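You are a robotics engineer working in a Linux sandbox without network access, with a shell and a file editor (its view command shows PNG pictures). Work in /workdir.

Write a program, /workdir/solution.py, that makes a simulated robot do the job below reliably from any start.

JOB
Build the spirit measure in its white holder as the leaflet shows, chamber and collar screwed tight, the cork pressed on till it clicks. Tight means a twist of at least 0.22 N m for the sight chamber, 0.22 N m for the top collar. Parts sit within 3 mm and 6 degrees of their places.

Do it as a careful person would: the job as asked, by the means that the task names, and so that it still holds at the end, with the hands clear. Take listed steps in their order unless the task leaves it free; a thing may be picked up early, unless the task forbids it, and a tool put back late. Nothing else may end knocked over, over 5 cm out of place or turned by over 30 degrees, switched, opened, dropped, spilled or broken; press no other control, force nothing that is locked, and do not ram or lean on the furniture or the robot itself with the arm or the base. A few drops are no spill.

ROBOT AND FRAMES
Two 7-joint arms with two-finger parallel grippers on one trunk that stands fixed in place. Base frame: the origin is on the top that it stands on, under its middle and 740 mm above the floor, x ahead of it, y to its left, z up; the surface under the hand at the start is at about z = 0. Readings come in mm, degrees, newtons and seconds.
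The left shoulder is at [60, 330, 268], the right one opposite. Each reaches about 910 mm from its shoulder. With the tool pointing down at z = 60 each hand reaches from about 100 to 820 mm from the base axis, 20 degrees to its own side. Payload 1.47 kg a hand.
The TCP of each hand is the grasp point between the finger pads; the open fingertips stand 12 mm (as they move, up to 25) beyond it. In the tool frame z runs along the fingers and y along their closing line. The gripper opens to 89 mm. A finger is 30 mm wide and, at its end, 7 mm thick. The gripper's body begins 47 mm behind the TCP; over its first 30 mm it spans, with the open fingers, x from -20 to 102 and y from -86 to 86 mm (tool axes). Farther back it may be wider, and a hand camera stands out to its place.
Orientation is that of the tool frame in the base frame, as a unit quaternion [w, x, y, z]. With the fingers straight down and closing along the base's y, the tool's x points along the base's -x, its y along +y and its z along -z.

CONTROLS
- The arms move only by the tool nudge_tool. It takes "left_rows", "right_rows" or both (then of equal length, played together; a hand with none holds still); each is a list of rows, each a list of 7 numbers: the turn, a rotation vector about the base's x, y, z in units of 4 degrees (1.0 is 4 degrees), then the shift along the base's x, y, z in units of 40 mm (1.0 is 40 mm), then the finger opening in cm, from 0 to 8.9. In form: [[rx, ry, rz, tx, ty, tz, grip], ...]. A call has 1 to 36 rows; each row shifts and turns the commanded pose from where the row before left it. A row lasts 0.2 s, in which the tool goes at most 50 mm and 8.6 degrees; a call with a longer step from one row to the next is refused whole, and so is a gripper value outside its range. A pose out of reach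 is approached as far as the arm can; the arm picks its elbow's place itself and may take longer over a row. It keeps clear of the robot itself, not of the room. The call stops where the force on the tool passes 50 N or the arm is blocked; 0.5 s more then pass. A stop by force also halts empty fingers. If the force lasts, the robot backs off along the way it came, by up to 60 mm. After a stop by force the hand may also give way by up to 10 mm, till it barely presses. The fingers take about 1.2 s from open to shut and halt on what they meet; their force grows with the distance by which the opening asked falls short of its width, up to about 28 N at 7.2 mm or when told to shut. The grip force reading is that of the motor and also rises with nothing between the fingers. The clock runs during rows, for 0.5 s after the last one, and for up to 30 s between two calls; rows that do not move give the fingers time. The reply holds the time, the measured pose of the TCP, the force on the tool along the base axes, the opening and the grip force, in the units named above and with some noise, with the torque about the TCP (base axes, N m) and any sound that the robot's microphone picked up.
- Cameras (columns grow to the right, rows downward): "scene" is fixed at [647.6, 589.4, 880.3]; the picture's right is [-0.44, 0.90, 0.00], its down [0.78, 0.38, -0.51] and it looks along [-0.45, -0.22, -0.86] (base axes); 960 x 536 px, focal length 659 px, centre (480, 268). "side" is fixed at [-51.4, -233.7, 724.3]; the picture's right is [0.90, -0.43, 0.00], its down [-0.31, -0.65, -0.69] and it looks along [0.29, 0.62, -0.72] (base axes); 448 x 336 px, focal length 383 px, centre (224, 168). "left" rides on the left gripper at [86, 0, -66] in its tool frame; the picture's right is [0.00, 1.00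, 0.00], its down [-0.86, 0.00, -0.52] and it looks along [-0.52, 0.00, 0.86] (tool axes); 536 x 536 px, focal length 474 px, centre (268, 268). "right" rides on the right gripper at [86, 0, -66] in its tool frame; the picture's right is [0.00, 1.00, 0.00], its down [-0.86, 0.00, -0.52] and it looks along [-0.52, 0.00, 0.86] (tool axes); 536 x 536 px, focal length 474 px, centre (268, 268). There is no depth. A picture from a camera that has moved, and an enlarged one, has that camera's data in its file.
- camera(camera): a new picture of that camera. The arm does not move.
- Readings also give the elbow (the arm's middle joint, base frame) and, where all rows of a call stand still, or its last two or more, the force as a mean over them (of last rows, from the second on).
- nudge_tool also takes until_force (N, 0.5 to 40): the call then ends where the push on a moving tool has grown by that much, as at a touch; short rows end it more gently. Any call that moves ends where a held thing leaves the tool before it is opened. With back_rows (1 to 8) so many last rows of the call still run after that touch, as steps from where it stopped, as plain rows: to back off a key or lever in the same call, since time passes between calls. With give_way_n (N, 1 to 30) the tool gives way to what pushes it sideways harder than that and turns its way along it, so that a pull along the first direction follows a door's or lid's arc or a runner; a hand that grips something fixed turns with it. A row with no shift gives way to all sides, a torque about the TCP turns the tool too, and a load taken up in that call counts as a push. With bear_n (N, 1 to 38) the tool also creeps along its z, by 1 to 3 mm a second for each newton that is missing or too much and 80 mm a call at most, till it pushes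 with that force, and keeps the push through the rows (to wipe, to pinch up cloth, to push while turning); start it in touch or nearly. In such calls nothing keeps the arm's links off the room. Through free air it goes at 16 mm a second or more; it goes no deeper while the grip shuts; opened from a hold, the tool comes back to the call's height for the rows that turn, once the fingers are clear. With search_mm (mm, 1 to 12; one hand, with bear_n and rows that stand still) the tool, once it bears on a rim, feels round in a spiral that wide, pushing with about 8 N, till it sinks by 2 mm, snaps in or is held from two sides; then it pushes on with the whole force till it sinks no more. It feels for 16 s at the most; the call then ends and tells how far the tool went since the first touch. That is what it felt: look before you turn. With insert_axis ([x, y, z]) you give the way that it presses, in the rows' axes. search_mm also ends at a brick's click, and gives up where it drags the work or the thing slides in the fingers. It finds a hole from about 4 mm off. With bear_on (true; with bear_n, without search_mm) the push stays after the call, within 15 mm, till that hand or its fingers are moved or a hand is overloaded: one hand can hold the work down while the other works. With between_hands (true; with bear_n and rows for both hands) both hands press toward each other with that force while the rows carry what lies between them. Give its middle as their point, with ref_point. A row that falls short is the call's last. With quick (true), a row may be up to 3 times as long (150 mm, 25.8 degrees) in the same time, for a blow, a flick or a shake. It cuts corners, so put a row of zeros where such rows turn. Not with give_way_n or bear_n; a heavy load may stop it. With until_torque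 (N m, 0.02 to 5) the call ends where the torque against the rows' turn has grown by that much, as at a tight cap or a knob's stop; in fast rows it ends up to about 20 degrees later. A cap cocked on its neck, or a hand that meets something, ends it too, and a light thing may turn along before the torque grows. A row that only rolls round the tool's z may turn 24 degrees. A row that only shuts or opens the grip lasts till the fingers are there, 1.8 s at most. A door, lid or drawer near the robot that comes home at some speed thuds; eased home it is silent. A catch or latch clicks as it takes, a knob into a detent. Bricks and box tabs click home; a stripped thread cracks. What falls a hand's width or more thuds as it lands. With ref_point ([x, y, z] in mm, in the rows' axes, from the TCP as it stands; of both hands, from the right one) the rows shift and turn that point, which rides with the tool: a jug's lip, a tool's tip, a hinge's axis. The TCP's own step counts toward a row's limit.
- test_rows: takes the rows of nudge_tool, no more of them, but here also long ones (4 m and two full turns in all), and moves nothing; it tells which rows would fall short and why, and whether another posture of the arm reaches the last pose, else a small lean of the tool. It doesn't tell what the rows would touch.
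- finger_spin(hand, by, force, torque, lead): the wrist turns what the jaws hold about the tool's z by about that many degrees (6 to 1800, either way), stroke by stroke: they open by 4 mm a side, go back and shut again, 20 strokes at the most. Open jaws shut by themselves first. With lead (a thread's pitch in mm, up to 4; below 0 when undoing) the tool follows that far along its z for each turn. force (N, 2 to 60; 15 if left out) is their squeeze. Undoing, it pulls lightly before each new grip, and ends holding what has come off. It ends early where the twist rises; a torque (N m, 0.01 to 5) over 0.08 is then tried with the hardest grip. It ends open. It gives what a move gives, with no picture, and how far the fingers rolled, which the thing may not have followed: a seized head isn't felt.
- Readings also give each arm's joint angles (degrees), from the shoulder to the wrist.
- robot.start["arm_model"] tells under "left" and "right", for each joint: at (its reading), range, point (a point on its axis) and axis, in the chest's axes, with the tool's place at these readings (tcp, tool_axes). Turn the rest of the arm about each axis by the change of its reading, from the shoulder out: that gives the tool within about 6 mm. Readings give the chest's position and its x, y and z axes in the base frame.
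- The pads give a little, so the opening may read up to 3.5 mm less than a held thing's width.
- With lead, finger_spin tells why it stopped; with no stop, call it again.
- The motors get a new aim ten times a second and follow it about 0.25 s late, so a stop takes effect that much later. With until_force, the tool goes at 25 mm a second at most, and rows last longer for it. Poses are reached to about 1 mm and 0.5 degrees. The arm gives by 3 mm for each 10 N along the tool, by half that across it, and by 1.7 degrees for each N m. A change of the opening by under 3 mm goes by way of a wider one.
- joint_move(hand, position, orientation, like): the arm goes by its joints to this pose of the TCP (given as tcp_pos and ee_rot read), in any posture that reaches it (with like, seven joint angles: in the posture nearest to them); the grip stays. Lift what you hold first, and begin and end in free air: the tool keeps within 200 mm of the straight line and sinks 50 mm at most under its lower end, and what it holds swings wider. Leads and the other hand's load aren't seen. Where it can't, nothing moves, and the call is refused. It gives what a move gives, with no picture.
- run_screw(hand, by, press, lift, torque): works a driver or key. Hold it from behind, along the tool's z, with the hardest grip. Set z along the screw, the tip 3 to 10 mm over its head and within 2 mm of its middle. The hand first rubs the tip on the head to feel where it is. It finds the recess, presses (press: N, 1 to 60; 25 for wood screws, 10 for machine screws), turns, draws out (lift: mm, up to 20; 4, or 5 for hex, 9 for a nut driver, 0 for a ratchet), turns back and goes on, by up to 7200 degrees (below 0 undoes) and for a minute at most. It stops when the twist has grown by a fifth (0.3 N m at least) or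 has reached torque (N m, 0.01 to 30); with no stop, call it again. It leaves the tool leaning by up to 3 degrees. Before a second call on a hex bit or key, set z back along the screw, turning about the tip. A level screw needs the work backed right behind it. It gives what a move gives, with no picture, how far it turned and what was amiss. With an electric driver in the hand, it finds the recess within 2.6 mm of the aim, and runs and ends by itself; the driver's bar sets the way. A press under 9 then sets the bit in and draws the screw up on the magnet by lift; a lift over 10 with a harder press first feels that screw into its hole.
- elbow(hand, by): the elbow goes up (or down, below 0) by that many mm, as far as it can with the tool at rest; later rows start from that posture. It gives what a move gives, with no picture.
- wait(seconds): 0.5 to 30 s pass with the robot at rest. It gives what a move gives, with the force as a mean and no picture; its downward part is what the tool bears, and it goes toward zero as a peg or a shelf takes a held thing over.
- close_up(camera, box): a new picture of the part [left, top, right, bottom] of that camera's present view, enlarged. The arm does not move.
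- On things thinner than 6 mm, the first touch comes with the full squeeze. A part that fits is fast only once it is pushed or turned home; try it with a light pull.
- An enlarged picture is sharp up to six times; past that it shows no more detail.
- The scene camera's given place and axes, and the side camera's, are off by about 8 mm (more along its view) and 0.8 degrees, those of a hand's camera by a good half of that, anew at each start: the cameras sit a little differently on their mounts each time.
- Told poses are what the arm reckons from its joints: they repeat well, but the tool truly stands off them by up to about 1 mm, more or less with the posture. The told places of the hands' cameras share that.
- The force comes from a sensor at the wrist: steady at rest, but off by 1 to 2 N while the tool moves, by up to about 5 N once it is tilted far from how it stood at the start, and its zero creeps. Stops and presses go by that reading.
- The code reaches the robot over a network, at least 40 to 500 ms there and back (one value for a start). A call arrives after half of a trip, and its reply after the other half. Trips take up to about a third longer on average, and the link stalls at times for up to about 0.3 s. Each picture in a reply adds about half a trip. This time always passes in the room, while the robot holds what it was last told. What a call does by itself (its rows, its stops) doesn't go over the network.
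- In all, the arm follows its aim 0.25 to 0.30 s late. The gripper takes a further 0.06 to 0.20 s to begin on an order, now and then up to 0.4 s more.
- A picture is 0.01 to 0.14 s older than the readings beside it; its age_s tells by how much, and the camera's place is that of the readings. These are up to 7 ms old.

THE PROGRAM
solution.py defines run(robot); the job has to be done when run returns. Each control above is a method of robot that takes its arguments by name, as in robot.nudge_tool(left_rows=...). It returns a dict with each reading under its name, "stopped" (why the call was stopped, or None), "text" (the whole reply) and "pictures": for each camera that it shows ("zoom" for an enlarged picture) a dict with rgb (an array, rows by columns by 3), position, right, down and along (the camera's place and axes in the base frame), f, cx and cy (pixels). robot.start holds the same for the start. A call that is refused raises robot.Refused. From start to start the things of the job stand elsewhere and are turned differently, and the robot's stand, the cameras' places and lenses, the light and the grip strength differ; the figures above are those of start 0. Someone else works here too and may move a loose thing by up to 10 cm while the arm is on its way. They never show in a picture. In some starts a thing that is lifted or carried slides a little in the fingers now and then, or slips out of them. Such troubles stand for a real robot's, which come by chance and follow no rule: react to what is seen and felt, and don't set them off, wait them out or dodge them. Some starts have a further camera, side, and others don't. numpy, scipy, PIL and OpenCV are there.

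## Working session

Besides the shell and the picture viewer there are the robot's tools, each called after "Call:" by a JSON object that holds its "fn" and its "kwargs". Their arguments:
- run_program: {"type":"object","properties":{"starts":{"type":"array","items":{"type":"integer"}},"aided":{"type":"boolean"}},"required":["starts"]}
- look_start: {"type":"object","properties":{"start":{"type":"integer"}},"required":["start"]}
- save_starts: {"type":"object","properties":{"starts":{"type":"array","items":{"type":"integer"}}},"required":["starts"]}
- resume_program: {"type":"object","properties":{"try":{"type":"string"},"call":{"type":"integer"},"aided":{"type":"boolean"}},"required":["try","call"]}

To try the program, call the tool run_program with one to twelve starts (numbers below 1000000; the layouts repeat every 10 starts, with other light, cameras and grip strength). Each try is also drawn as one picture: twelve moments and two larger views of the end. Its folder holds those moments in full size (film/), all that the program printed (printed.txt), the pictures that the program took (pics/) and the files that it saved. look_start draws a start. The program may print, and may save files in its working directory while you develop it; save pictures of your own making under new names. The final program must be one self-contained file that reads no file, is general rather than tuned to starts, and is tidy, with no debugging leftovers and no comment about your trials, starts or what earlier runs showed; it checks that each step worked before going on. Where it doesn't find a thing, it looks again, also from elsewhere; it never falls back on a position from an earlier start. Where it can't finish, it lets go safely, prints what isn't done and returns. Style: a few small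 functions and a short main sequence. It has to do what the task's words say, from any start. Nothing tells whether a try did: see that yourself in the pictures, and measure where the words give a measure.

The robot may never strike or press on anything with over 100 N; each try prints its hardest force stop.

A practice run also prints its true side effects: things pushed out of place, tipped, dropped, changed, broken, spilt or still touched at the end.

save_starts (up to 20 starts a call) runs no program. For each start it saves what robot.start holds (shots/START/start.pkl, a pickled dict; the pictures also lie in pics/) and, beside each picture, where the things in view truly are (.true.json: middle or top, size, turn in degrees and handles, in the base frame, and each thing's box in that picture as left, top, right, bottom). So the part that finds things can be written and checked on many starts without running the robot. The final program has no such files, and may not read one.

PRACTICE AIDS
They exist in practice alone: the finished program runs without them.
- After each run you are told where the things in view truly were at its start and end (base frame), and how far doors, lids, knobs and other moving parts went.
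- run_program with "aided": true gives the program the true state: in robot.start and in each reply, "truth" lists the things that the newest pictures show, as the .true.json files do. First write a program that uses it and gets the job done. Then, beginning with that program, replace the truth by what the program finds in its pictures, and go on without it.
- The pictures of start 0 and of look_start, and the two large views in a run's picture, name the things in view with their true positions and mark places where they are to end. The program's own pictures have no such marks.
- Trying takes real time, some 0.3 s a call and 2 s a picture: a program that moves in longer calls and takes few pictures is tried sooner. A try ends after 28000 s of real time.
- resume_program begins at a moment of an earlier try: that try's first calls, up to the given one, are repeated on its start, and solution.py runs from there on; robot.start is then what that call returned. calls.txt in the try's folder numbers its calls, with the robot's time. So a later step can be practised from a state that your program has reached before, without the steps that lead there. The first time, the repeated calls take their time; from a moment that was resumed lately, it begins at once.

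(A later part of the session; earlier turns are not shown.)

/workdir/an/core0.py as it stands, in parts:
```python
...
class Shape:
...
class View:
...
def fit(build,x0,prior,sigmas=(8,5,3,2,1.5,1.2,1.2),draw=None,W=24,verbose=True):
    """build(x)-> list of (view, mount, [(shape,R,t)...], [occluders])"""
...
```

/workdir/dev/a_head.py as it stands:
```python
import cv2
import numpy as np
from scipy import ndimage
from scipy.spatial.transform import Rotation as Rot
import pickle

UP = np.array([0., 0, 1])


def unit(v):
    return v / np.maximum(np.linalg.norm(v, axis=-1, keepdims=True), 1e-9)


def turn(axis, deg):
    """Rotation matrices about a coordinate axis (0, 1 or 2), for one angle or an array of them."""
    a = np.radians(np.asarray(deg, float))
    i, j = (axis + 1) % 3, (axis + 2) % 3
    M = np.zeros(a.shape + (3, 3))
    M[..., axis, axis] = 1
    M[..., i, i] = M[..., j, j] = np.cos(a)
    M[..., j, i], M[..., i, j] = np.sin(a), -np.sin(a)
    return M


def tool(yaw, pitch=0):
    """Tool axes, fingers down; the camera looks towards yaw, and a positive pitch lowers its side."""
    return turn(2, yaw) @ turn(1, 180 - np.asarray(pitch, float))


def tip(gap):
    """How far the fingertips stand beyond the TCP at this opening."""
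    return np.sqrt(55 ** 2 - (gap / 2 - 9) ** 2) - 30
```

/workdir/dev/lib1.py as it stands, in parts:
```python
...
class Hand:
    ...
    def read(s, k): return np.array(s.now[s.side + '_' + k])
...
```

View /workdir/pics/a.png

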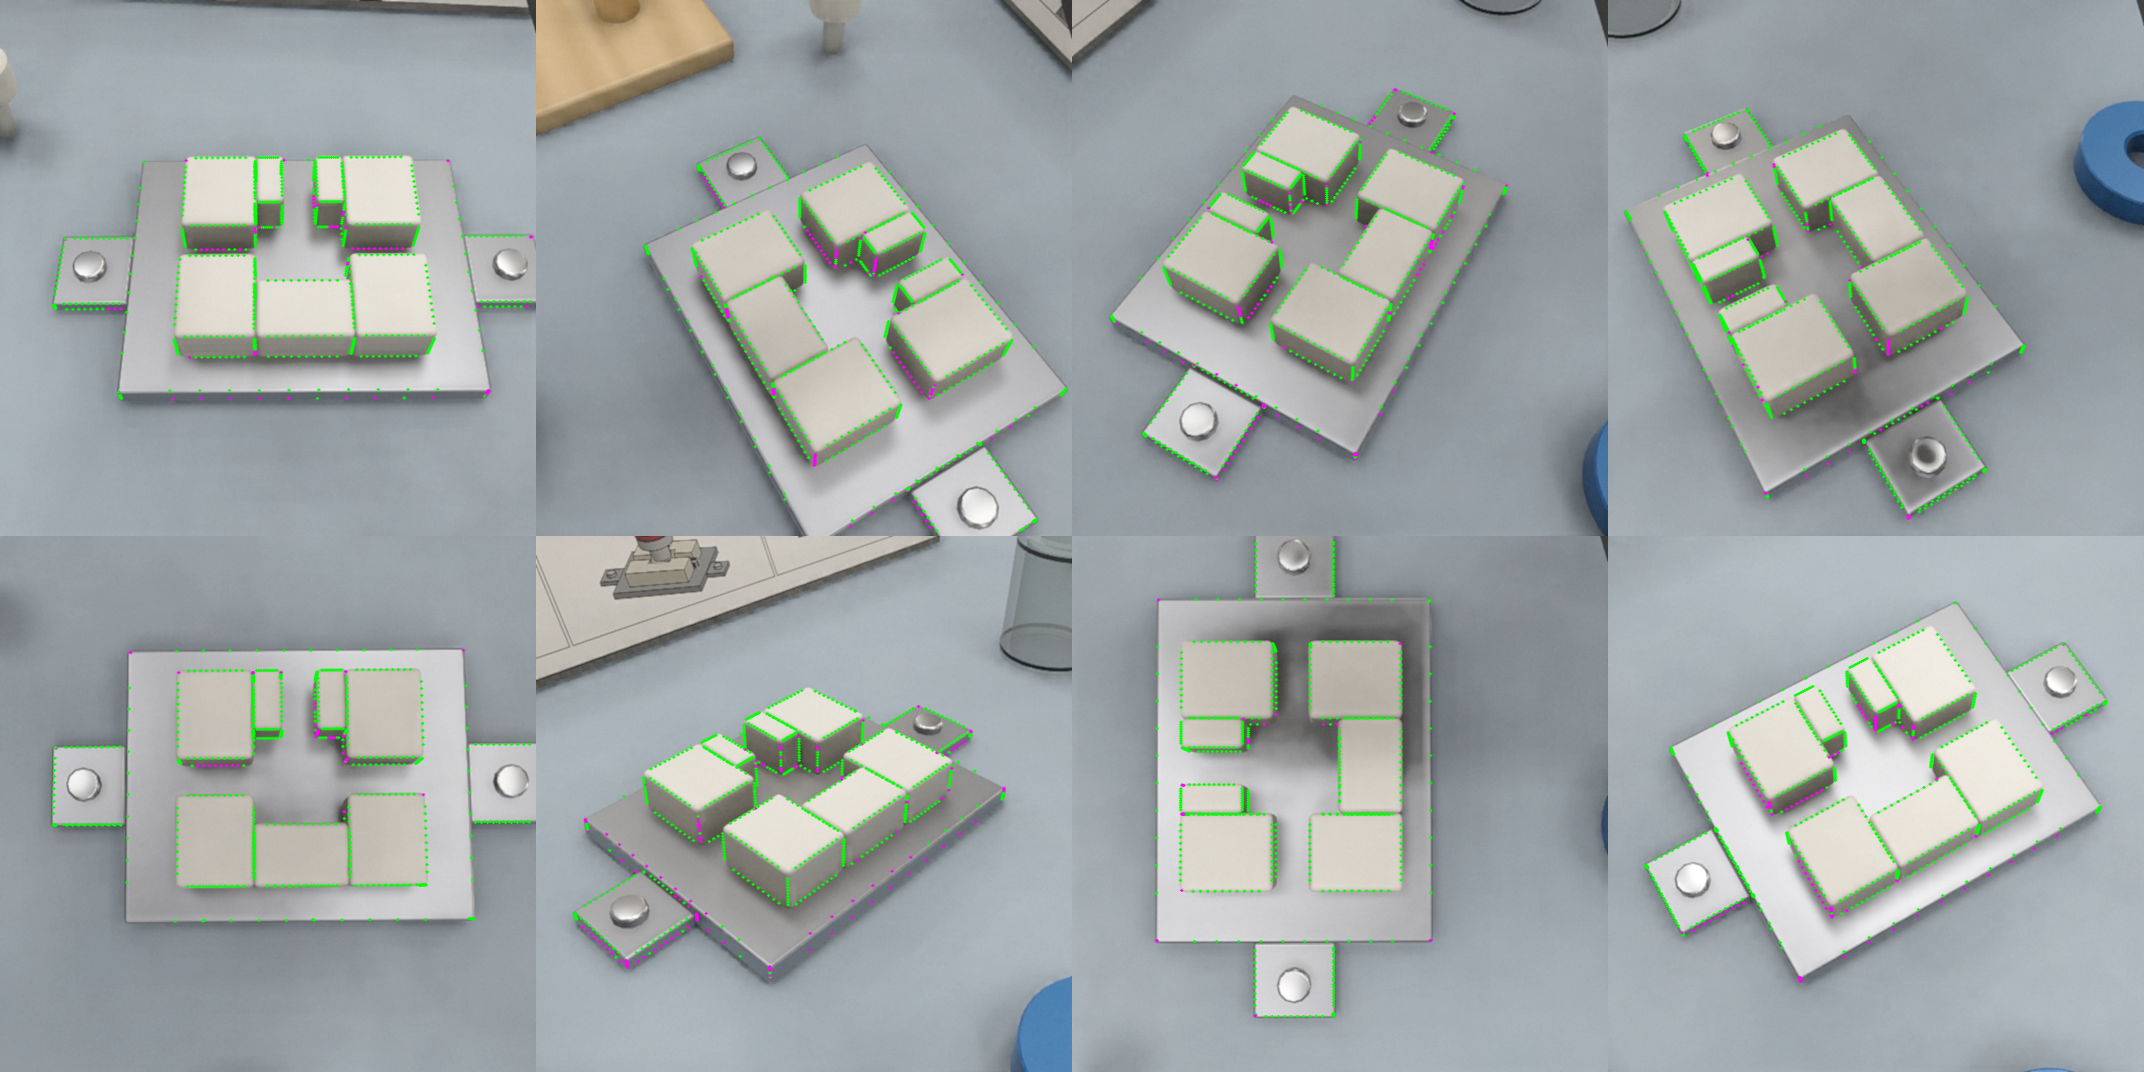

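```bash
cd /workdir; cat > an/h3.py <<'EOF'
exec(open('/workdir/an/core0.py').read())
import sys
np.set_printoptions(precision=2,suppress=True,linewidth=200)
L=pickle.load(open('runs/007_start1/log.pkl','rb')); V=[View(l[2],1.5) for l in L]
M=np.array([-2.09,1.77,2.3,-.3,-.37,.38,0])
def ring(ro,ri,h,c,ci): return Shape([(ri+ci,0),(ro-c,0),(ro,c),(ro,h-c),(ro-c,h),(ri+ci,h),(ri,h-ci),(ri,ci)])
def cork(r0,r1,h,ri): return Shape([(ri,0),(r0,0),(r1,h),(ri,h)])
def plunger(r0,z1,r1,z2,r2,z3,r3,h,r4): return Shape([(0,0),(r0-1,0),(r0,1.2),(r0,z1),(r1,z1),(r1,z2),(r2,z3),(r3,z3),(r3,h-1.5),(r4,h),(0,h)])
def spring(ro,ri,h): return Shape([(ri,0),(ro,0),(ro,h),(ri,h)])
def collar(r0,z1,r1,z2,r2,z3,r3,h): return Shape([(0,0),(r0,0),(r0,z1),(r1,z2),(r2,z2),(r2,z3),(r3,h),(0,h)])
def chamber(r0,ri,z1,r1,z2,r2,h,r3,a,b,c,d): return Shape([(ri,0),(r0,0),(r0,z1),(r1,z1),(r1,z2),(r2,h),(r3,h),(r3,z1-4),(ri,z1-4)],lines=[(r0,a),(r0,b),(r0,c),(r0,d)],clear=True)
def body(r0,z0,r1,z1,r2,z2,z3,r3,z4,r4,h,r5,z5,r6,z6,al,bl,w,a0,a1): return Shape([(0,0),(r0,0),(r0,z0),(r1,z0),(r1,z1),(r2,z2),(r2,z3),(r3,z3),(r3,z4),(r4,h),(r5,h),(r6,z5),(r6,z6),(0,z6)],boxes=[[(-w,-al,a0),(w,al,a1)],[(0,-w,a0),(bl,w,a1)]])
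def go(name,fn,d0,views,p0,yaw=0,pz=0,pd=1.,py=0):
    def build(x): return [(V[i],M,[(fn(*x[4:]),turn(2,x[3]),x[:3])],[]) for i in views]
    x=np.r_[p0,yaw,d0]
    x,e=fit(build,x,[3,3,pz,py]+[0]*len(d0),sigmas=(20,14,10,8,5),W=40)
    x,e=fit(build,x,np.r_[1,1,pz,py,np.ones(len(d0))*pd],sigmas=(5,4,3,2,2,1.5,1.5),draw=f'pics/f_{name}.png')
    print(name,x,'\n',e)
go('ring',ring,[22,7.5,11,.8,1],[22],[192,466,0],pd=[.3,1,.2,1,1])
go('seal',ring,[19.5,15,6,.6,.8],[28,29],[214,597,18],pz=1)
go('cork',cork,[13,11,26,7.3],[20],[336,214,0],pd=[.3,1,.2,1])
go('plunger',plunger,[4,21,9,31,7.5,33,3,50,1.7],[24,25],[362,548,0])
go('spring',spring,[7.7,5.7,26],[26,27],[357,609,0])
go('collar',collar,[20,20,19,21,7,52,5.5,54],[18,19],[228,280,0])
go('chamber',chamber,[19,15,51,14.4,66,12.5,68,10.5,2,4,46,48],[15,16,17],[308,305,0])
go('body',body,[11.5,15,10.2,28,18.5,31,40,14.4,58,12.5,60,10,58.5,8.7,42,39,32,3.5,0,7],[12,13,14],[99-7*np.cos(.94),578-7*np.sin(.94),0],yaw=54,py=3)
EOF
time python an/h3.py; python - <<'EOF'
import cv2,numpy as np
r=lambda n:cv2.imread(f'/workdir/pics/f_{n}.png')
cv2.imwrite('/workdir/pics/a.png',np.vstack([np.hstack([r('ring'),r('seal'),r('cork')]),np.hstack([r('plunger'),r('spring')]),np.hstack([r('chamber'),r('collar')[:,:536]]),np.hstack([r('body'),r('collar')[:,536:]])]))
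EOF
```

```text
match 0.88 rms 2.08
match 0.83 rms 0.68
ring [192.84 466.65   0.     0.    21.6    7.63  11.18  -0.07   1.01] 
 [0.06 0.06 0.   0.   0.05 0.06 0.13 0.07 0.08]
match 0.86 rms 2.09
match 0.73 rms 1.34
seal [214.17 597.62  17.87   0.    19.61  15.06   6.04   0.42   0.81] 
 [0.03 0.04 0.07 0.   0.03 0.04 0.08 0.05 0.05]
match 0.88 rms 1.48
match 0.80 rms 0.76
cork [336.95 213.65   0.     0.    13.07  10.84  25.94   7.51] 
 [0.09 0.06 0.   0.   0.07 0.04 0.15 0.04]
match 0.79 rms 2.43
match 0.67 rms 1.14
plunger [362.31 548.62   0.     0.     4.06  20.22   9.03  31.3    9.05  31.25   2.89  50.31   1.78] 
 [0.04 0.03 0.   0.   0.06 0.11 0.04 0.08 0.06 0.08 0.04 0.06 0.06]
match 0.84 rms 3.20
match 0.69 rms 1.32
spring [356.91 609.41   0.     0.     6.98   5.68  25.95] 
 [0.04 0.05 0.   0.   0.03 0.04 0.05]
match 0.83 rms 2.74
match 0.68 rms 1.32
collar [228.08 279.88   0.     0.    20.09  18.55  19.87  19.32   6.83  51.87   5.    52.75] 
 [0.03 0.08 0.   0.   0.05 0.13 0.07 0.11 0.05 0.12 0.07 0.09]
match 0.84 rms 2.27
match 0.68 rms 1.17
chamber [308.8  305.43   0.     0.    19.2   15.14  49.59  14.42  66.11  13.04  67.66  10.47   3.24   3.28  46.47  46.51] 
 [0.02 0.03 0.   0.   0.03 0.05 0.06 0.04 0.09 0.05 0.07 0.04 0.12 0.12 0.1  0.1 ]
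match 0.85 rms 2.21
match 0.75 rms 1.05
body [ 94.99 573.31   0.    54.6   11.86  14.18  10.72  28.    18.89  29.8   40.06  14.44  58.6   14.4   58.68   8.55  58.69   8.58  45.27  38.73  31.69   2.9   -0.12   7.16] 
 [0.03 0.04 0.   0.18 0.1  0.15 0.14 1.   0.05 0.2  0.11 0.05 0.11 0.06 0.08 0.06 0.1  0.05 0.39 0.09 0.16 0.09 0.19 0.14]
real	0m4.408s
user	0m3.754s
sys	0m0.495s
```

View /workdir/pics/a.png

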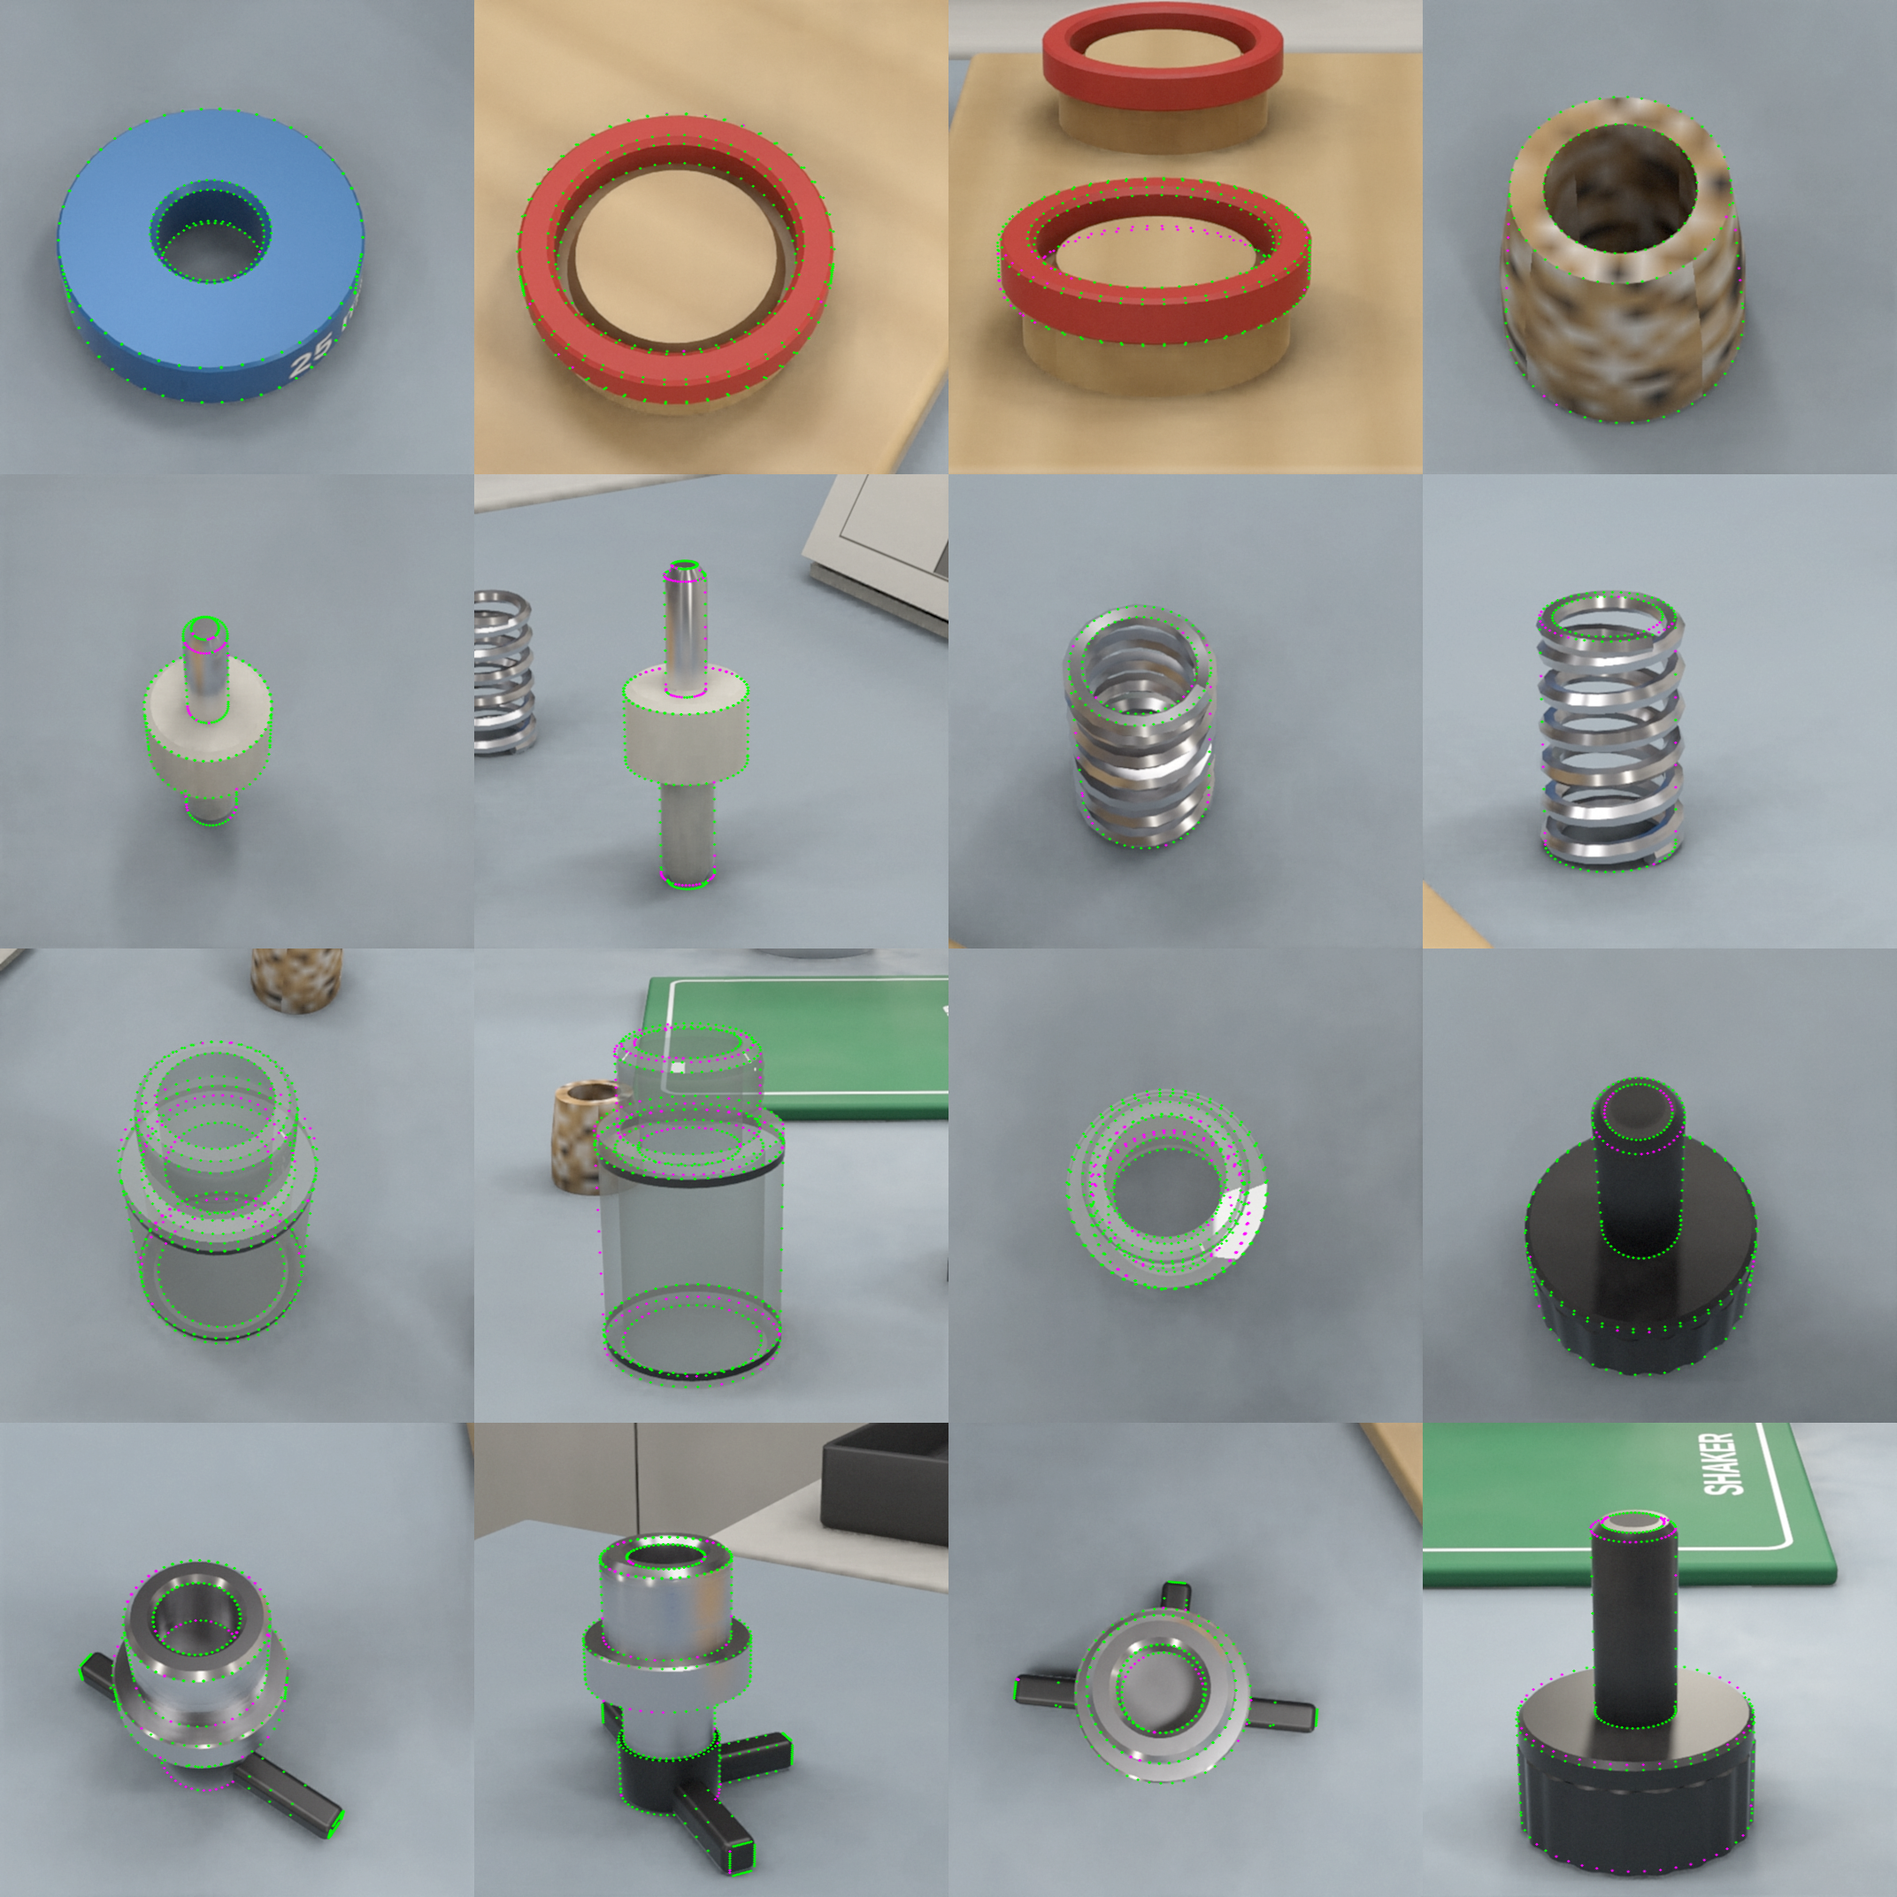

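```bash
cd /workdir; cut -c1-190 runs/007_start1/printed.txt | grep -v "^glide\|^jaws" | head -130; python - <<'EOF'
import pickle,numpy as np
s=pickle.load(open('/workdir/shots/1/start.pkl','rb'))
print(s['arm_model']['left'])
EOF
```

```text
jm right [555. 112. 290.] [  39.   16.    6.   99.  -24.   37. -131.] [  37.9   15.8    7.4   98.7  -24.7   37.1 -131.2] None cost 1.0 2
jm right [528. 174. 347.] [  35.   13.    9.  108.  -48.    2. -129.] [  39.6   12.5    3.6  108.3  -45.7    2.  -130.2] None cost 1.0 2
jm right [330. 101. 270.] [  26.    8.    4.  128.  -94.  -47. -126.] [  24.6    7.6    6.3  128.8  -93.   -46.8 -126.8] None cost 1.0 2
jm left [278. 463. 120.] [-59. -40.  30. 166.  24.  52. 130.] [-58.  -39.8  29.7 166.5  23.8  51.9 130.4] None cost 0.7 1
jm left [279. 460. 121.] [-55. -39.  27. 167.  22.  51.  73.] [-54.  -38.9  26.  166.7  20.8  51.2  73.4] None cost 1.1 1
jm left [281. 457. 121.] [-52. -39.  25. 167.  20.  51.  15.] [-51.9 -38.4  24.8 166.7  19.6  50.8  15.3] None cost 1.1 1
jm left [283. 454. 121.] [-49. -38.  22. 167.  18.  50. -43.] [-50.3 -38.4  23.7 166.7  18.8  50.8 -43.5] None cost 1.1 1
jm left [285. 451. 121.] [ -46.  -38.   20.  167.   16.   50. -100.] [ -45.7  -37.5   19.5  166.9   15.5   50.  -100.2] None cost 1.1 1
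jm left [286. 448. 120.] [ -43.  -37.   18.  167.   14.   50. -158.] [ -39.8  -36.4   13.7  167.1   10.8   49.2 -155.9] None cost 1.1 1
jm left [286. 456. 120.] [-42. -35.  14. 166.  11.  49. -97.] [-39.7 -35.2  11.8 166.6   9.3  48.5 -96.2] None cost 0.8 1
jm left [286. 463. 120.] [-44. -34.  15. 166.  11.  48. -39.] [-42.2 -34.3  13.  165.9  10.1  48.2 -37.9] None cost 0.8 1
jm left [286. 470. 120.] [-46. -33.  15. 165.  11.  48.  20.] [-44.8 -33.4  14.2 165.3  10.8  47.7  20. ] None cost 0.8 1
jm left [286. 478. 120.] [-48. -32.  16. 165.  12.  48.  78.] [-47.4 -32.4  15.5 164.5  11.6  47.3  78.1] None cost 0.8 1
jm left [304. 478. 120.] [-44. -28.  13. 162.   9.  46.  22.] [-42.3 -28.2  11.7 162.    7.8  45.9  22.5] None cost 0.2 1
jm left [310. 470. 125.] [-41. -21.  14. 155.   3.  54.  69.] [-41.  -21.2  13.6 154.5   2.8  54.3  69.2] None cost 0.8 1
jm left [316. 465. 130.] [-41. -15.  17. 147.  -2.  63. 116.] [-41.2 -14.7  17.3 147.2  -1.8  62.7 115.5] None cost 0.8 1
jm left [322. 463. 138.] [-40.  -8.  19. 140.  -7.  71. 162.] [-40.3  -7.9  19.5 139.7  -6.8  71.1 161.9] None cost 0.8 1
jm left [272. 504. 134.] [-41. -20.  -0. 152.   2.  62. 116.] [-40.5 -20.1  -0.7 151.8   2.3  61.5 115.6] None cost 0.7 1
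jm left [242. 516. 127.] [-41. -32. -20. 164.  11.  52.  70.] [-39.9 -32.7 -21.5 163.9  10.6  51.9  70.4] None cost 0.7 1
jm left [304. 459. 126.] [ -9. -36. -17. 166. -21.  46.  98.] [-10.  -35.4 -16.3 166.  -20.2  46.2  98. ] None cost 0.9 2
jm left [295. 425. 115.] [ 21. -37. -22. 170. -52.  61. 126.] [ 18.1 -36.8 -19.3 169.9 -50.4  59.2 125. ] None cost 0.9 2
jm left [265. 480. 215.] [ -4. -43. -21. 152. -22.  77. 138.] [ -6.4 -42.  -19.  151.7 -20.7  76.4 136.3] None cost 0.4 1
jm left [300. 450. 150.] [-19. -36.  -8. 162.  -6.  54. 158.] [-19.6 -36.3  -7.1 162.1  -5.1  54.2 157.6] None cost 0.3 1
jm left [300. 380. 330.] [-22. -71.   1. 155.  10.  72. 158.] [-23.5 -70.7   2.4 155.2  12.   72.4 156.2] None cost 1.5 1
jm left [248. 512. 231.] [-70. -61.  21. 161.  23.  67. 159.] [-70.3 -60.5  20.9 161.1  23.1  66.8 158.9] None cost 0.9 1
jm left [ 99. 566. 127.] [-117.  -51.   40.  167.   35.   61.  162.] [-115.8  -50.    38.3  167.5   33.2   60.3  163.1] None cost 0.9 1
jm left [280. 641. 177.] [-74. -30.  37. 164.  91.   5. 155.] [-71.2 -28.8  33.6 163.9  91.7   3.  152.7] None cost 1.3 1
jm left [164. 466. 131.] [-33. -10.  35. 161. 149. -51. 146.] [-31.4  -9.9  34.  160.9 148.4 -51.2 146.5] None cost 1.3 1
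jm left [171. 492. 130.] [-57.   3.  38. 146. 151. -58. 101.] [-40.    2.9  20.1 145.9 152.1 -57.2 100.1] None cost 1.2 1
jm left [161. 542. 126.] [-83.  16.  41. 131. 154. -64.  56.] [-80.8  15.4  38.5 131.4 155.2 -63.3  54.1] None cost 1.2 1
jm left [114. 604. 123.] [-109.   29.   45.  117.  157.  -70.   10.] [-106.9   28.5   42.1  116.2  158.4  -69.9    8.5] None cost 1.2 1
jm left [265. 481. 121.] [-99.  29.  77. 130. 152. -61.  -3.] [-98.3  27.9  76.1 130.1 152.9 -61.   -3.5] None cost 0.6 1
jm left [302. 316. 131.] [-91.  29. 112. 144. 146. -53. -14.] [-89.2  30.7 111.3 144.4 143.9 -53.9 -11.6] None cost 0.6 1
jm left [466. 629. 196.] [-108.  -10.   82.  137.  103.   -2.   22.] [-106.9   -9.9   81.5  137.7  102.1   -1.5   23.2] None cost 1.3 2
jm left [469. 543. 157.] [-101.  -14.   66.  142.   69.   39.   23.] [-96.1 -12.4  61.7 142.7  68.1  36.4  23.2] None cost 1.3 2
jm left [308. 434. 135.] [-95. -19.  51. 147.  37.  79.  22.] [-93.6 -18.9  48.9 147.1  36.8  78.6  21.9] None cost 1.3 2
jm left [325. 394. 135.] [-88. -23.  58. 145.  34.  79.  67.] [-84.1 -21.3  54.7 144.9  32.   77.4  68.9] None cost 0.7 1
jm left [335. 351. 133.] [-82. -28.  67. 142.  30.  78. 113.] [-79.6 -25.8  65.  142.5  29.   77.6 114. ] None cost 0.7 1
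jm left [338. 305. 127.] [-75. -32.  76. 140.  27.  78. 158.] [-75.2 -31.3  75.3 139.9  26.7  78.2 158.2] None cost 0.7 1
jm left [480. 207. 233.] [-38. -31.  46. 144.  58.  46. 109.] [-36.7 -30.3  44.5 144.3  57.4  45.4 109.7] None cost 2.4 1
jm left [513. 233. 330.] [ -1. -31.  16. 148.  90.  14.  60.] [ -0.9 -31.   15.6 148.6  88.7  14.3  60.8] None cost 2.4 1
jm left [444. 294. 234.] [ 35. -31. -13. 153. 121. -18.  11.] [ 35.7 -31.  -13.3 153.1 120.5 -17.8  12.3] None cost 2.4 1
jm left [228. 292. 124.] [ 72. -31. -43. 157. 153. -50. -38.] [ 72.3 -30.7 -42.5 157.3 152.8 -49.5 -37.6] None cost 2.4 1
jm left [246. 346. 139.] [ 64. -42. -65. 149. 155. -56. -68.] [ 64.9 -42.9 -65.5 149.  153.8 -56.2 -66.6] None cost 1.1 1
jm left [228. 409. 128.] [ 56. -53. -88. 141. 157. -62. -98.] [ 56.1 -55.6 -86.8 140.9 154.3 -63.2 -94.9] None cost 1.1 1
jm left [262. 384. 130.] [ 75. -51. -87. 137. 153. -64. -61.] [ 74.8 -52.6 -86.3 137.3 151.3 -65.  -59. ] None cost 0.9 2
jm left [293. 342. 136.] [ 93. -46. -87. 133. 151. -65. -27.] [ 93.2 -47.2 -86.7 133.5 150.3 -65.4 -26.1] None cost 0.9 2
jm left [316. 287. 119.] [111. -39. -87. 135. 145. -59.   6.] [110.7 -39.7 -86.9 135.3 144.1 -59.2   6.9] None cost 0.9 2
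jm left [326. 220. 110.] [128. -31. -88. 137. 140. -52.  38.] [128.4 -31.1 -88.1 136.8 139.3 -52.5  38.6] None cost 0.9 2
jm left [238. 231. 132.] [ 77. -50. -53. 159. 152. -43.  16.] [ 76.9 -49.5 -53.1 158.9 152.6 -42.3  15.7] None cost 36.4 1
jm refused [ 26. -68. -18. 181. 165. -33.  -6.] it found no way there; nothing moved
jm left [399. 371. 168.] [ 63. -51. -49. 162.  99. -41.   3.] [ 60.6 -48.2 -46.8 161.8 102.  -37.5   0.6] None cost 37.4 1
jm left [484. 418. 328.] [ 50. -52. -44. 166.  46. -39. -10.] [ 52.4 -53.6 -44.9 165.3  48.6 -40.5 -13.7] None cost 37.4 1
jm left [463. 339. 458.] [ 36. -53. -39. 170.  -8. -37. -23.] [ 35.5 -52.6 -38.8 169.7  -8.  -37.3 -22.4] None cost 37.4 1
jm left [384. 211. 435.] [ 23. -54. -35. 173. -61. -35. -36.] [ 22.5 -54.6 -34.6 173.3 -61.6 -35.  -35.9] None cost 37.4 1
jm left [300. 170. 275.] [   9.  -56.  -30.  177. -115.  -34.  -49.] [   8.6  -55.4  -30.2  177.  -114.5  -34.   -49.8] None cost 37.4 1
jm refused [  -4.  -57.  -26.  180. -168.  -32.  -62.] it found no way there; nothing moved
jm left [417. 218. 234.] [-18. -31.   6. 172. -70. -34. -42.] [-16.1 -30.5   4.1 172.3 -70.  -33.9 -42.9] None cost 39.0 2
jm left [489. 268. 156.] [-44.  -6.  41. 167. -26. -35. -35.] [-40.7  -5.8  39.  167.7 -24.1 -35.  -36.2] None cost 39.0 2
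jm left [512. 298. 118.] [-70.  19.  77. 163.  18. -35. -27.] [-69.   17.7  75.2 162.9  15.6 -35.5 -24.6] None cost 39.0 2
jm refused [-98.  34. 104. 169.  66. -34. -20.] it found no way there; nothing moved
jm left [  90. -117.  183.] [-21.  25.  91. 166. -21. -35. -33.] [-20.5  24.7  91.  166.5 -21.3 -35.1 -32.1] None cost 41.1 1
jm refused [ 28.  33. 107. 170. -57. -34. -41.] it found no way there; nothing moved
TRAVEL FAILED
jm refused [-45.  11.  82. 156. -58. -37. -33.] it found no way there; nothing moved
jm refused [ -3.  15.  42. 151. -39. -52. -35.] it found no way there; nothing moved
jm refused [ -5.  23.  51. 148. -53. -47. -33.] it found no way there; nothing moved
jm left [463. 155. 130.] [ -5.   5.  43. 164.  34. -40.  -5.] [ -4.8   5.3  42.8 164.1  33.2 -39.6  -4.6] None cost 6.2 1
jm left [383. 522. 211.] [ 11. -14.  -5. 162.  88. -44.  23.] [  9.9 -14.4  -4.1 161.7  88.4 -43.8  23. ] None cost 6.2 1
jm left [183. 458. 103.] [ 27. -34. -54. 159. 143. -49.  50.] [ 26.1 -32.7 -52.7 159.2 144.2 -47.9  49. ] None cost 6.2 1
jm refused [ 59. -31. -52. 164. 147. -51.  -4.] it found no way there; nothing moved
jm left [315. 587. 224.] [ 23. -36. -34. 162.  93. -49.  58.] [ 20.7 -34.9 -31.5 161.9  93.4 -46.8  57.6] None cost 47.3 1
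jm left [456. 454. 443.] [ 21. -39. -15. 165.  41. -50.  67.] [ 19.9 -38.9 -14.1 164.9  40.6 -49.1  67.2] None cost 47.3 1
jm left [396. 138. 516.] [ 18. -42.   4. 168. -11. -50.  76.] [ 17.3 -42.5   5.1 167.6 -10.6 -50.2  76.2] None cost 47.3 1
jm left [186. -35. 337.] [ 16. -45.  23. 170. -62. -51.  84.] [ 15.8 -45.8  23.3 170.5 -62.1 -50.7  84.5] None cost 47.3 1
jm refused [  13.  -49.   42.  173. -114.  -52.   93.] it found no way there; nothing moved
jm left [407. 571. 389.] [-15. -30. -21. 172.  -4. -51. 104.] [-13.7 -30.6 -22.7 171.8  -3.6 -50.9 102.7] None cost 47.7 1
jm left [-222.  577.  145.] [-47. -15. -66. 173.  53. -51. 123.] [-47.3 -15.  -65.5 173.   53.6 -50.8 122.8] None cost 47.7 1
jm refused [ -78.    1. -111.  174.  111.  -51.  143.] it found no way there; nothing moved
jm left [255. 712. 300.] [-31. -22. -34. 174.  -2. -51. 121.] [-2.950e+01 -2.220e+01 -3.450e+01  1.735e+02 -1.000e-01 -5.120e+01
  1.192e+02] None cost 48.2 1
jm left [428. 235. 311.] [-16. -29.  -3. 174. -59. -51. 118.] [-15.5 -29.1  -2.8 174.1 -58.8 -50.9 118.6] None cost 48.2 1
jm refused [   0.  -36.   29.  175. -115.  -51.  116.] it found no way there; nothing moved
jm left [140. 749. 254.] [-45. -16. -36. 174.  -1. -51. 126.] [-42.8 -17.4 -38.3 174.3  -0.2 -50.2 125.3] None cost 49.0 1
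jm left [-298.  353.  137.] [-74.  -4. -69. 175.  58. -51. 134.] [-74.1  -3.6 -69.5 174.5  57.5 -50.5 134.2] None cost 49.0 1
jm refused [-104.    9. -103.  175.  116.  -50.  142.] it found no way there; nothing moved
jm left [ 58. 757. 233.] [-57. -16. -31. 174.   7. -46. 119.] [-54.5 -15.8 -34.  173.8   6.7 -46.5 118.5] None cost 50.2 2
jm left [459. 409. 285.] [-40. -28.   7. 173. -43. -42. 104.] [-44.2 -27.6  10.9 172.7 -44.8 -43.2 106.2] None cost 50.2 2
jm refused [ -22.  -49.   36.  175. -101.  -51.   92.] it found no way there; nothing moved
jm left [231. 667. 202.] [-73.  -9. -28. 165. -79. -46. 109.] [-71.1  -8.8 -29.6 165.5 -78.7 -45.6 108.9] None cost 50.5 2
jm left [-92. 555.  91.] [-102.   10.  -67.  158. -113.  -49.  112.] [-102.9   10.1  -65.9  158.3 -113.3  -48.6  112.7] None cost 50.5 2
jm refused [-131.   24.  -93.  167. -144.  -49.  117.] it found no way there; nothing moved
jm left [ 96. 732. 109.] [-88.  13. -26. 162. -59. -51.  57.] [-87.2  13.4 -26.9 161.9 -60.  -51.2  57.5] None cost 52.4 1
jm left [313. 687.  99.] [-73.  16.  14. 166.  -5. -53.   1.] [-70.5  15.4  11.6 166.1  -6.1 -52.5   2.2] None cost 52.4 1
jm refused [-58.  19.  54. 170.  48. -55. -55.] it found no way there; nothing moved
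jm left [385. 489.  64.] [-53.  20.  50. 170.  47. -56. -51.] [-53.2  20.4  49.8 170.6  46.2 -55.9 -50.6] None cost 54.5 1
jm refused [ -36.   25.   89.  174.  100.  -59. -105.] it found no way there; nothing moved
jm left [423. 411.  41.] [-12.  28.   8. 171.  15. -66. -30.] [-10.9  27.8   7.1 171.4  14.6 -66.  -29.9] None cost 56.2 2
jm left [426. 319.  54.] [ 29.  35. -33. 172. -17. -77. -10.] [ 27.2  34.7 -31.4 172.4 -16.  -76.2 -11.7] None cost 56.2 2
jm left [390. 211. 120.] [ 70.  43. -75. 173. -48. -87.  10.] [ 68.2  38.8 -73.6 173.6 -48.5 -84.3   6.4] None cost 56.2 2
jm left [147. 199.  38.] [119.  65. -97. 177. -99. -76.  30.] [119.   62.9 -98.2 177.2 -99.4 -74.5  30.5] None cost 56.2 2
jm refused [ 169.   91. -121.  181. -149.  -69.   54.] it found no way there; nothing moved
TRAVEL FAILED
jm left [285. 290.  59.] [  69.   49.  -87.  148. -119.  -66.  -24.] [  68.5   46.6  -86.   147.9 -120.6  -64.6  -22.3] None cost 1.3 1
jm left [350. 548. 122.] [  19.   36.  -76.  119. -138.  -58.  -78.] [  18.8   34.8  -74.6  119.1 -139.3  -58.   -77.1] None cost 1.3 1
jm left [318. 485. 116.] [  65.   40. -100.  140. -146.  -42.  -28.] [  65.3   40.9 -100.5  139.8 -144.6  -42.1  -28.7] None cost 1.2 1
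jm left [297. 436. 126.] [ 112.   46. -126.  160. -152.  -26.   22.] [ 111.4   47.6 -126.3  160.7 -148.4  -26.1   18. ] None cost 1.2 1
jm left [316. 477. 123.] [  79.   42. -110.  146. -144.  -36.    3.] [  78.6   43.6 -109.6  146.5 -142.9  -36.2    1.4] None cost 1.2 2
jm left [338. 526. 118.] [  47.   37.  -93.  132. -140.  -45.  -12.] [  47.1   37.6  -93.2  132.2 -140.   -45.2  -12.4] None cost 1.2 2
jm left [346. 603. 110.] [  -5.   31.  -53.  110. -150.  -54.  -42.] [  -4.5   31.1  -52.7  109.7 -149.6  -54.3  -41.7] None cost 1.2 2
jm left [375. 533. 137.] [  50.   36.  -98.  133. -131.  -43.  -42.] [  49.9   35.8  -98.   132.5 -131.8  -42.9  -41.5] None cost 1.1 2
jm left [292. 497. 114.] [  96.   42. -137.  167. -123.  -20.  -30.] [  95.1   43.7 -135.8  167.  -121.2  -20.8  -31.7] None cost 1.1 2
jm left [240. 561. 114.] [  49.   41. -115.  151. -127.  -41.  -54.] [  48.5   40.9 -115.1  151.2 -126.7  -41.6  -54.3] None cost 0.9 2
jm left [203. 591. 118.] [  12.   33.  -92.  135. -138.  -55.  -78.] [  11.7   32.1  -91.3  134.5 -139.   -54.4  -76.9] None cost 0.9 2
jm left [242. 558. 119.] [  38.   39.  -98.  137. -144.  -49.  -46.] [  38.2   39.4  -98.4  137.3 -143.9  -48.5  -45.5] None cost 1.4 2
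jm left [289. 524. 142.] [  64.   47. -105.  140. -149.  -43.  -15.] [  64.    47.4 -105.6  140.1 -147.7  -43.1  -16.1] None cost 1.4 2
jm left [252. 490. 134.] [  82.   51. -113.  151. -152.  -39.   15.] [  81.5   52.5 -113.1  151.8 -149.7  -39.6   12.3] None cost 1.4 2
jm left [214. 468. 122.] [ 101.   54. -120.  163. -156.  -35.   46.] [  99.5   55.6 -121.   163.4 -153.3  -35.3   41.5] None cost 1.4 2
jm left [268. 387. 140.] [  99.   47. -119.  151. -148.  -51.   -0.] [  97.7   48.4 -119.3  151.2 -146.9  -51.7   -2.2] None cost 2.0 1
jm left [308. 305. 188.] [  99.   38. -118.  139. -144.  -67.  -42.] [  97.4   39.  -117.6  138.6 -142.9  -67.2  -43. ] None cost 2.0 1
jm left [330. 330. 230.] [  92.   35. -118.  129. -148.  -72.  -42.] [  90.7   36.1 -117.4  129.4 -146.7  -72.4  -43.1] None cost 0.1 1
jm left [333. 345. 251.] [  92.    0. -122.  125. -151.  -75.  -89.] [  90.1    0.  -120.6  124.5 -150.9  -75.1  -88.5] None cost 0.9 1
jm left [330. 370. 230.] [  92.  -36. -127.  120. -155.  -78. -134.] [  90.6  -37.7 -123.8  119.4 -156.6  -77.2 -131.8] None cost 0.9 1
jm refused [  92.  -57. -126.  117. -154.  -82. -134.] it found no way there; nothing moved
jm left [601. 539. 418.] [  85.  -41. -116.  102. -104.  -45. -105.] [  84.4  -43.2 -113.9  101.6 -105.7  -43.7 -104.2] None cost 2.1 2
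jm refused [  80.  -45. -109.   84.  -50.  -14.  -79.] it found no way there; nothing moved
jm left [330. 370. 230.] [  87.  -63. -119.  117. -160.  -79. -126.] [  86.1  -65.2 -116.4  116.2 -161.5  -78.6 -123.6] None cost 2.6 1
jm left [321. 313. 238.] [  91.  -12. -117.  128. -151.  -74.  -85.] [  87.   -14.4 -111.8  127.3 -153.1  -72.7  -82.1] None cost 2.2 1
jm left [308. 305. 188.] [  96.   42. -118.  139. -141.  -69.  -46.] [  95.7   42.5 -117.9  139.4 -140.4  -69.1  -46.2] None cost 2.2 1
jm left [228. 280. 163.] [ 122.   45. -133.  155. -145.  -65.  -38.] [ 120.    47.1 -132.6  155.3 -143.8  -65.6  -40.3] None cost 8.6 1
{'at': [-87.85, -14.54, -0.97, 125.84, -0.25, 68.72, 91.33], 'range': [[-175.0, 175.0], [-116.0, 118.0], [-175.0, 175.0], [-3.0, 181.0], [-175.0, 175.0], [-95.0, 178.0], [-175.0, 175.0]], 'point': [[60.0, 330.0, 0.0], [60.0, 330.0, 0.0], [57.2, 256.5, 283.6], [58.3, 307.3, 296.8], [65.8, 654.5, 244.6], [65.8, 654.5, 244.6], [67.6, 730.4, 147.6]], 'axis': [[0.0, 0.0, -1.0], [-0.9993, 0.0376, 0.0], [0.0094, 0.2509, -0.968], [-0.9998, 0.0212, -0.0043], [-0.0213, -0.9314, 0.3633], [-0.9997, 0.0228, -0.0002], [-0.0002, 0.0004, 1.0]], 'slides': [False, False, False, False, False, False, False], 'tcp': [67.6, 730.3, -2.2], 'tool_axes': [[-1.0, -0.0004, -0.0002], [-0.0004, 1.0, -0.0004], [0.0002, -0.0004, -1.0]]}
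```

```bash
cd /workdir; python - <<'EOF'
import json,glob,numpy as np
import matplotlib
EOF
python - <<'EOF'
import json,glob,numpy as np
for s in range(20):
    T={}
    for f in glob.glob(f'/workdir/shots/{s}/pics/*.true.json'):
        for t in json.load(open(f))['things']: T[(t['name'],tuple(t['centre']))]=t
    out=[]
    for (n,c),t in T.items():
        if n in('valve body','valve spring','plunger','chamber seal','size ring','sight chamber','top collar','bottle cork'):
            out.append(f"{n.split()[-1][:4]}({c[0]:.0f},{c[1]:.0f} r{np.hypot(c[0]-60,c[1]-330):.0f} a{np.degrees(np.arctan2(c[1]-330,c[0]-60)):.0f})")
        if n=='measure leaflet': out.append(f"LEAF({c[0]:.0f},{c[1]:.0f},{t['yaw']})")
    if s<10 or s==11: print(s,' '.join(out))
EOF
```

```text
0 body(121,202 r142 a-65) spri(196,595 r298 a63) plun(147,558 r244 a69) seal(318,580 r359 a44) seal(314,500 r306 a34) ring(389,370 r331 a7) cham(221,296 r165 a-12) coll(97,79 r254 a-82) cork(216,356 r158 a9) LEAF(611,313,-89.0)
1 body(99,578 r251 a81) spri(357,609 r407 a43) plun(362,548 r372 a36) seal(214,677 r380 a66) seal(214,597 r308 a60) ring(192,466 r190 a46) cham(308,305 r249 a-6) coll(228,280 r175 a-17) cork(336,214 r299 a-23) LEAF(522,441,-94.0)
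2 body(369,421 r322 a16) spri(417,565 r427 a33) plun(209,464 r200 a42) seal(235,632 r349 a60) seal(234,552 r282 a52) ring(151,455 r155 a54) cham(395,173 r370 a-25) coll(252,317 r192 a-4) cork(232,257 r187 a-23) LEAF(572,340,-87.0)
3 body(371,240 r324 a-16) spri(232,281 r179 a-16) plun(366,477 r339 a26) seal(222,433 r192 a32) seal(224,353 r166 a8) ring(159,109 r242 a-66) cham(176,-11 r360 a-71) coll(37,179 r153 a-99) cork(223,229 r192 a-32) LEAF(578,154,-96.0)
4 body(94,223 r112 a-72) spri(225,561 r284 a54) plun(364,549 r375 a36) seal(306,497 r297 a34) seal(318,418 r273 a19) ring(425,280 r368 a-8) cham(368,191 r338 a-24) coll(249,122 r281 a-48) cork(208,301 r151 a-11) LEAF(593,321,-91.0)
5 body(137,519 r204 a68) spri(363,798 r558 a57) plun(356,554 r371 a37) seal(182,737 r425 a73) seal(183,658 r350 a69) ring(55,780 r450 a91) cham(341,468 r313 a26) coll(17,547 r221 a101) cork(344,303 r285 a-5)
6 body(247,273 r195 a-17) spri(328,352 r269 a5) plun(252,406 r206 a22) seal(144,579 r263 a71) seal(176,506 r211 a57) ring(176,383 r128 a25) cham(395,276 r339 a-9) coll(405,395 r351 a11) cork(352,169 r333 a-29)
7 body(233,292 r177 a-12) spri(240,416 r199 a26) plun(141,580 r263 a72) seal(256,618 r348 a56) seal(251,538 r282 a47) ring(381,249 r331 a-14) cham(430,426 r382 a15) coll(415,336 r355 a1) cork(180,213 r168 a-44)
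8 body(115,614 r289 a79) spri(96,419 r96 a68) plun(141,491 r180 a63) seal(225,653 r363 a63) seal(236,574 r301 a54) ring(437,436 r392 a16) cham(248,317 r188 a-4) coll(181,345 r122 a7) cork(395,325 r335 a-1)
9 body(158,483 r182 a57) spri(340,266 r287 a-13) plun(374,675 r466 a48) seal(262,585 r325 a52) seal(281,507 r283 a39) ring(322,204 r291 a-26) cham(434,415 r384 a13) coll(233,225 r202 a-31) cork(428,323 r368 a-1) LEAF(589,321,-94.0)
11 body(99,578 r251 a81) spri(357,609 r407 a43) plun(362,548 r372 a36) seal(214,677 r380 a66) seal(214,597 r308 a60) ring(192,466 r190 a46) cham(308,305 r249 a-6) coll(228,280 r175 a-17) cork(336,214 r299 a-23)Traceback (most recent call last):
  File "<stdin>", line 2, in <module>
ModuleNotFoundError: No module named 'matplotlib'
```

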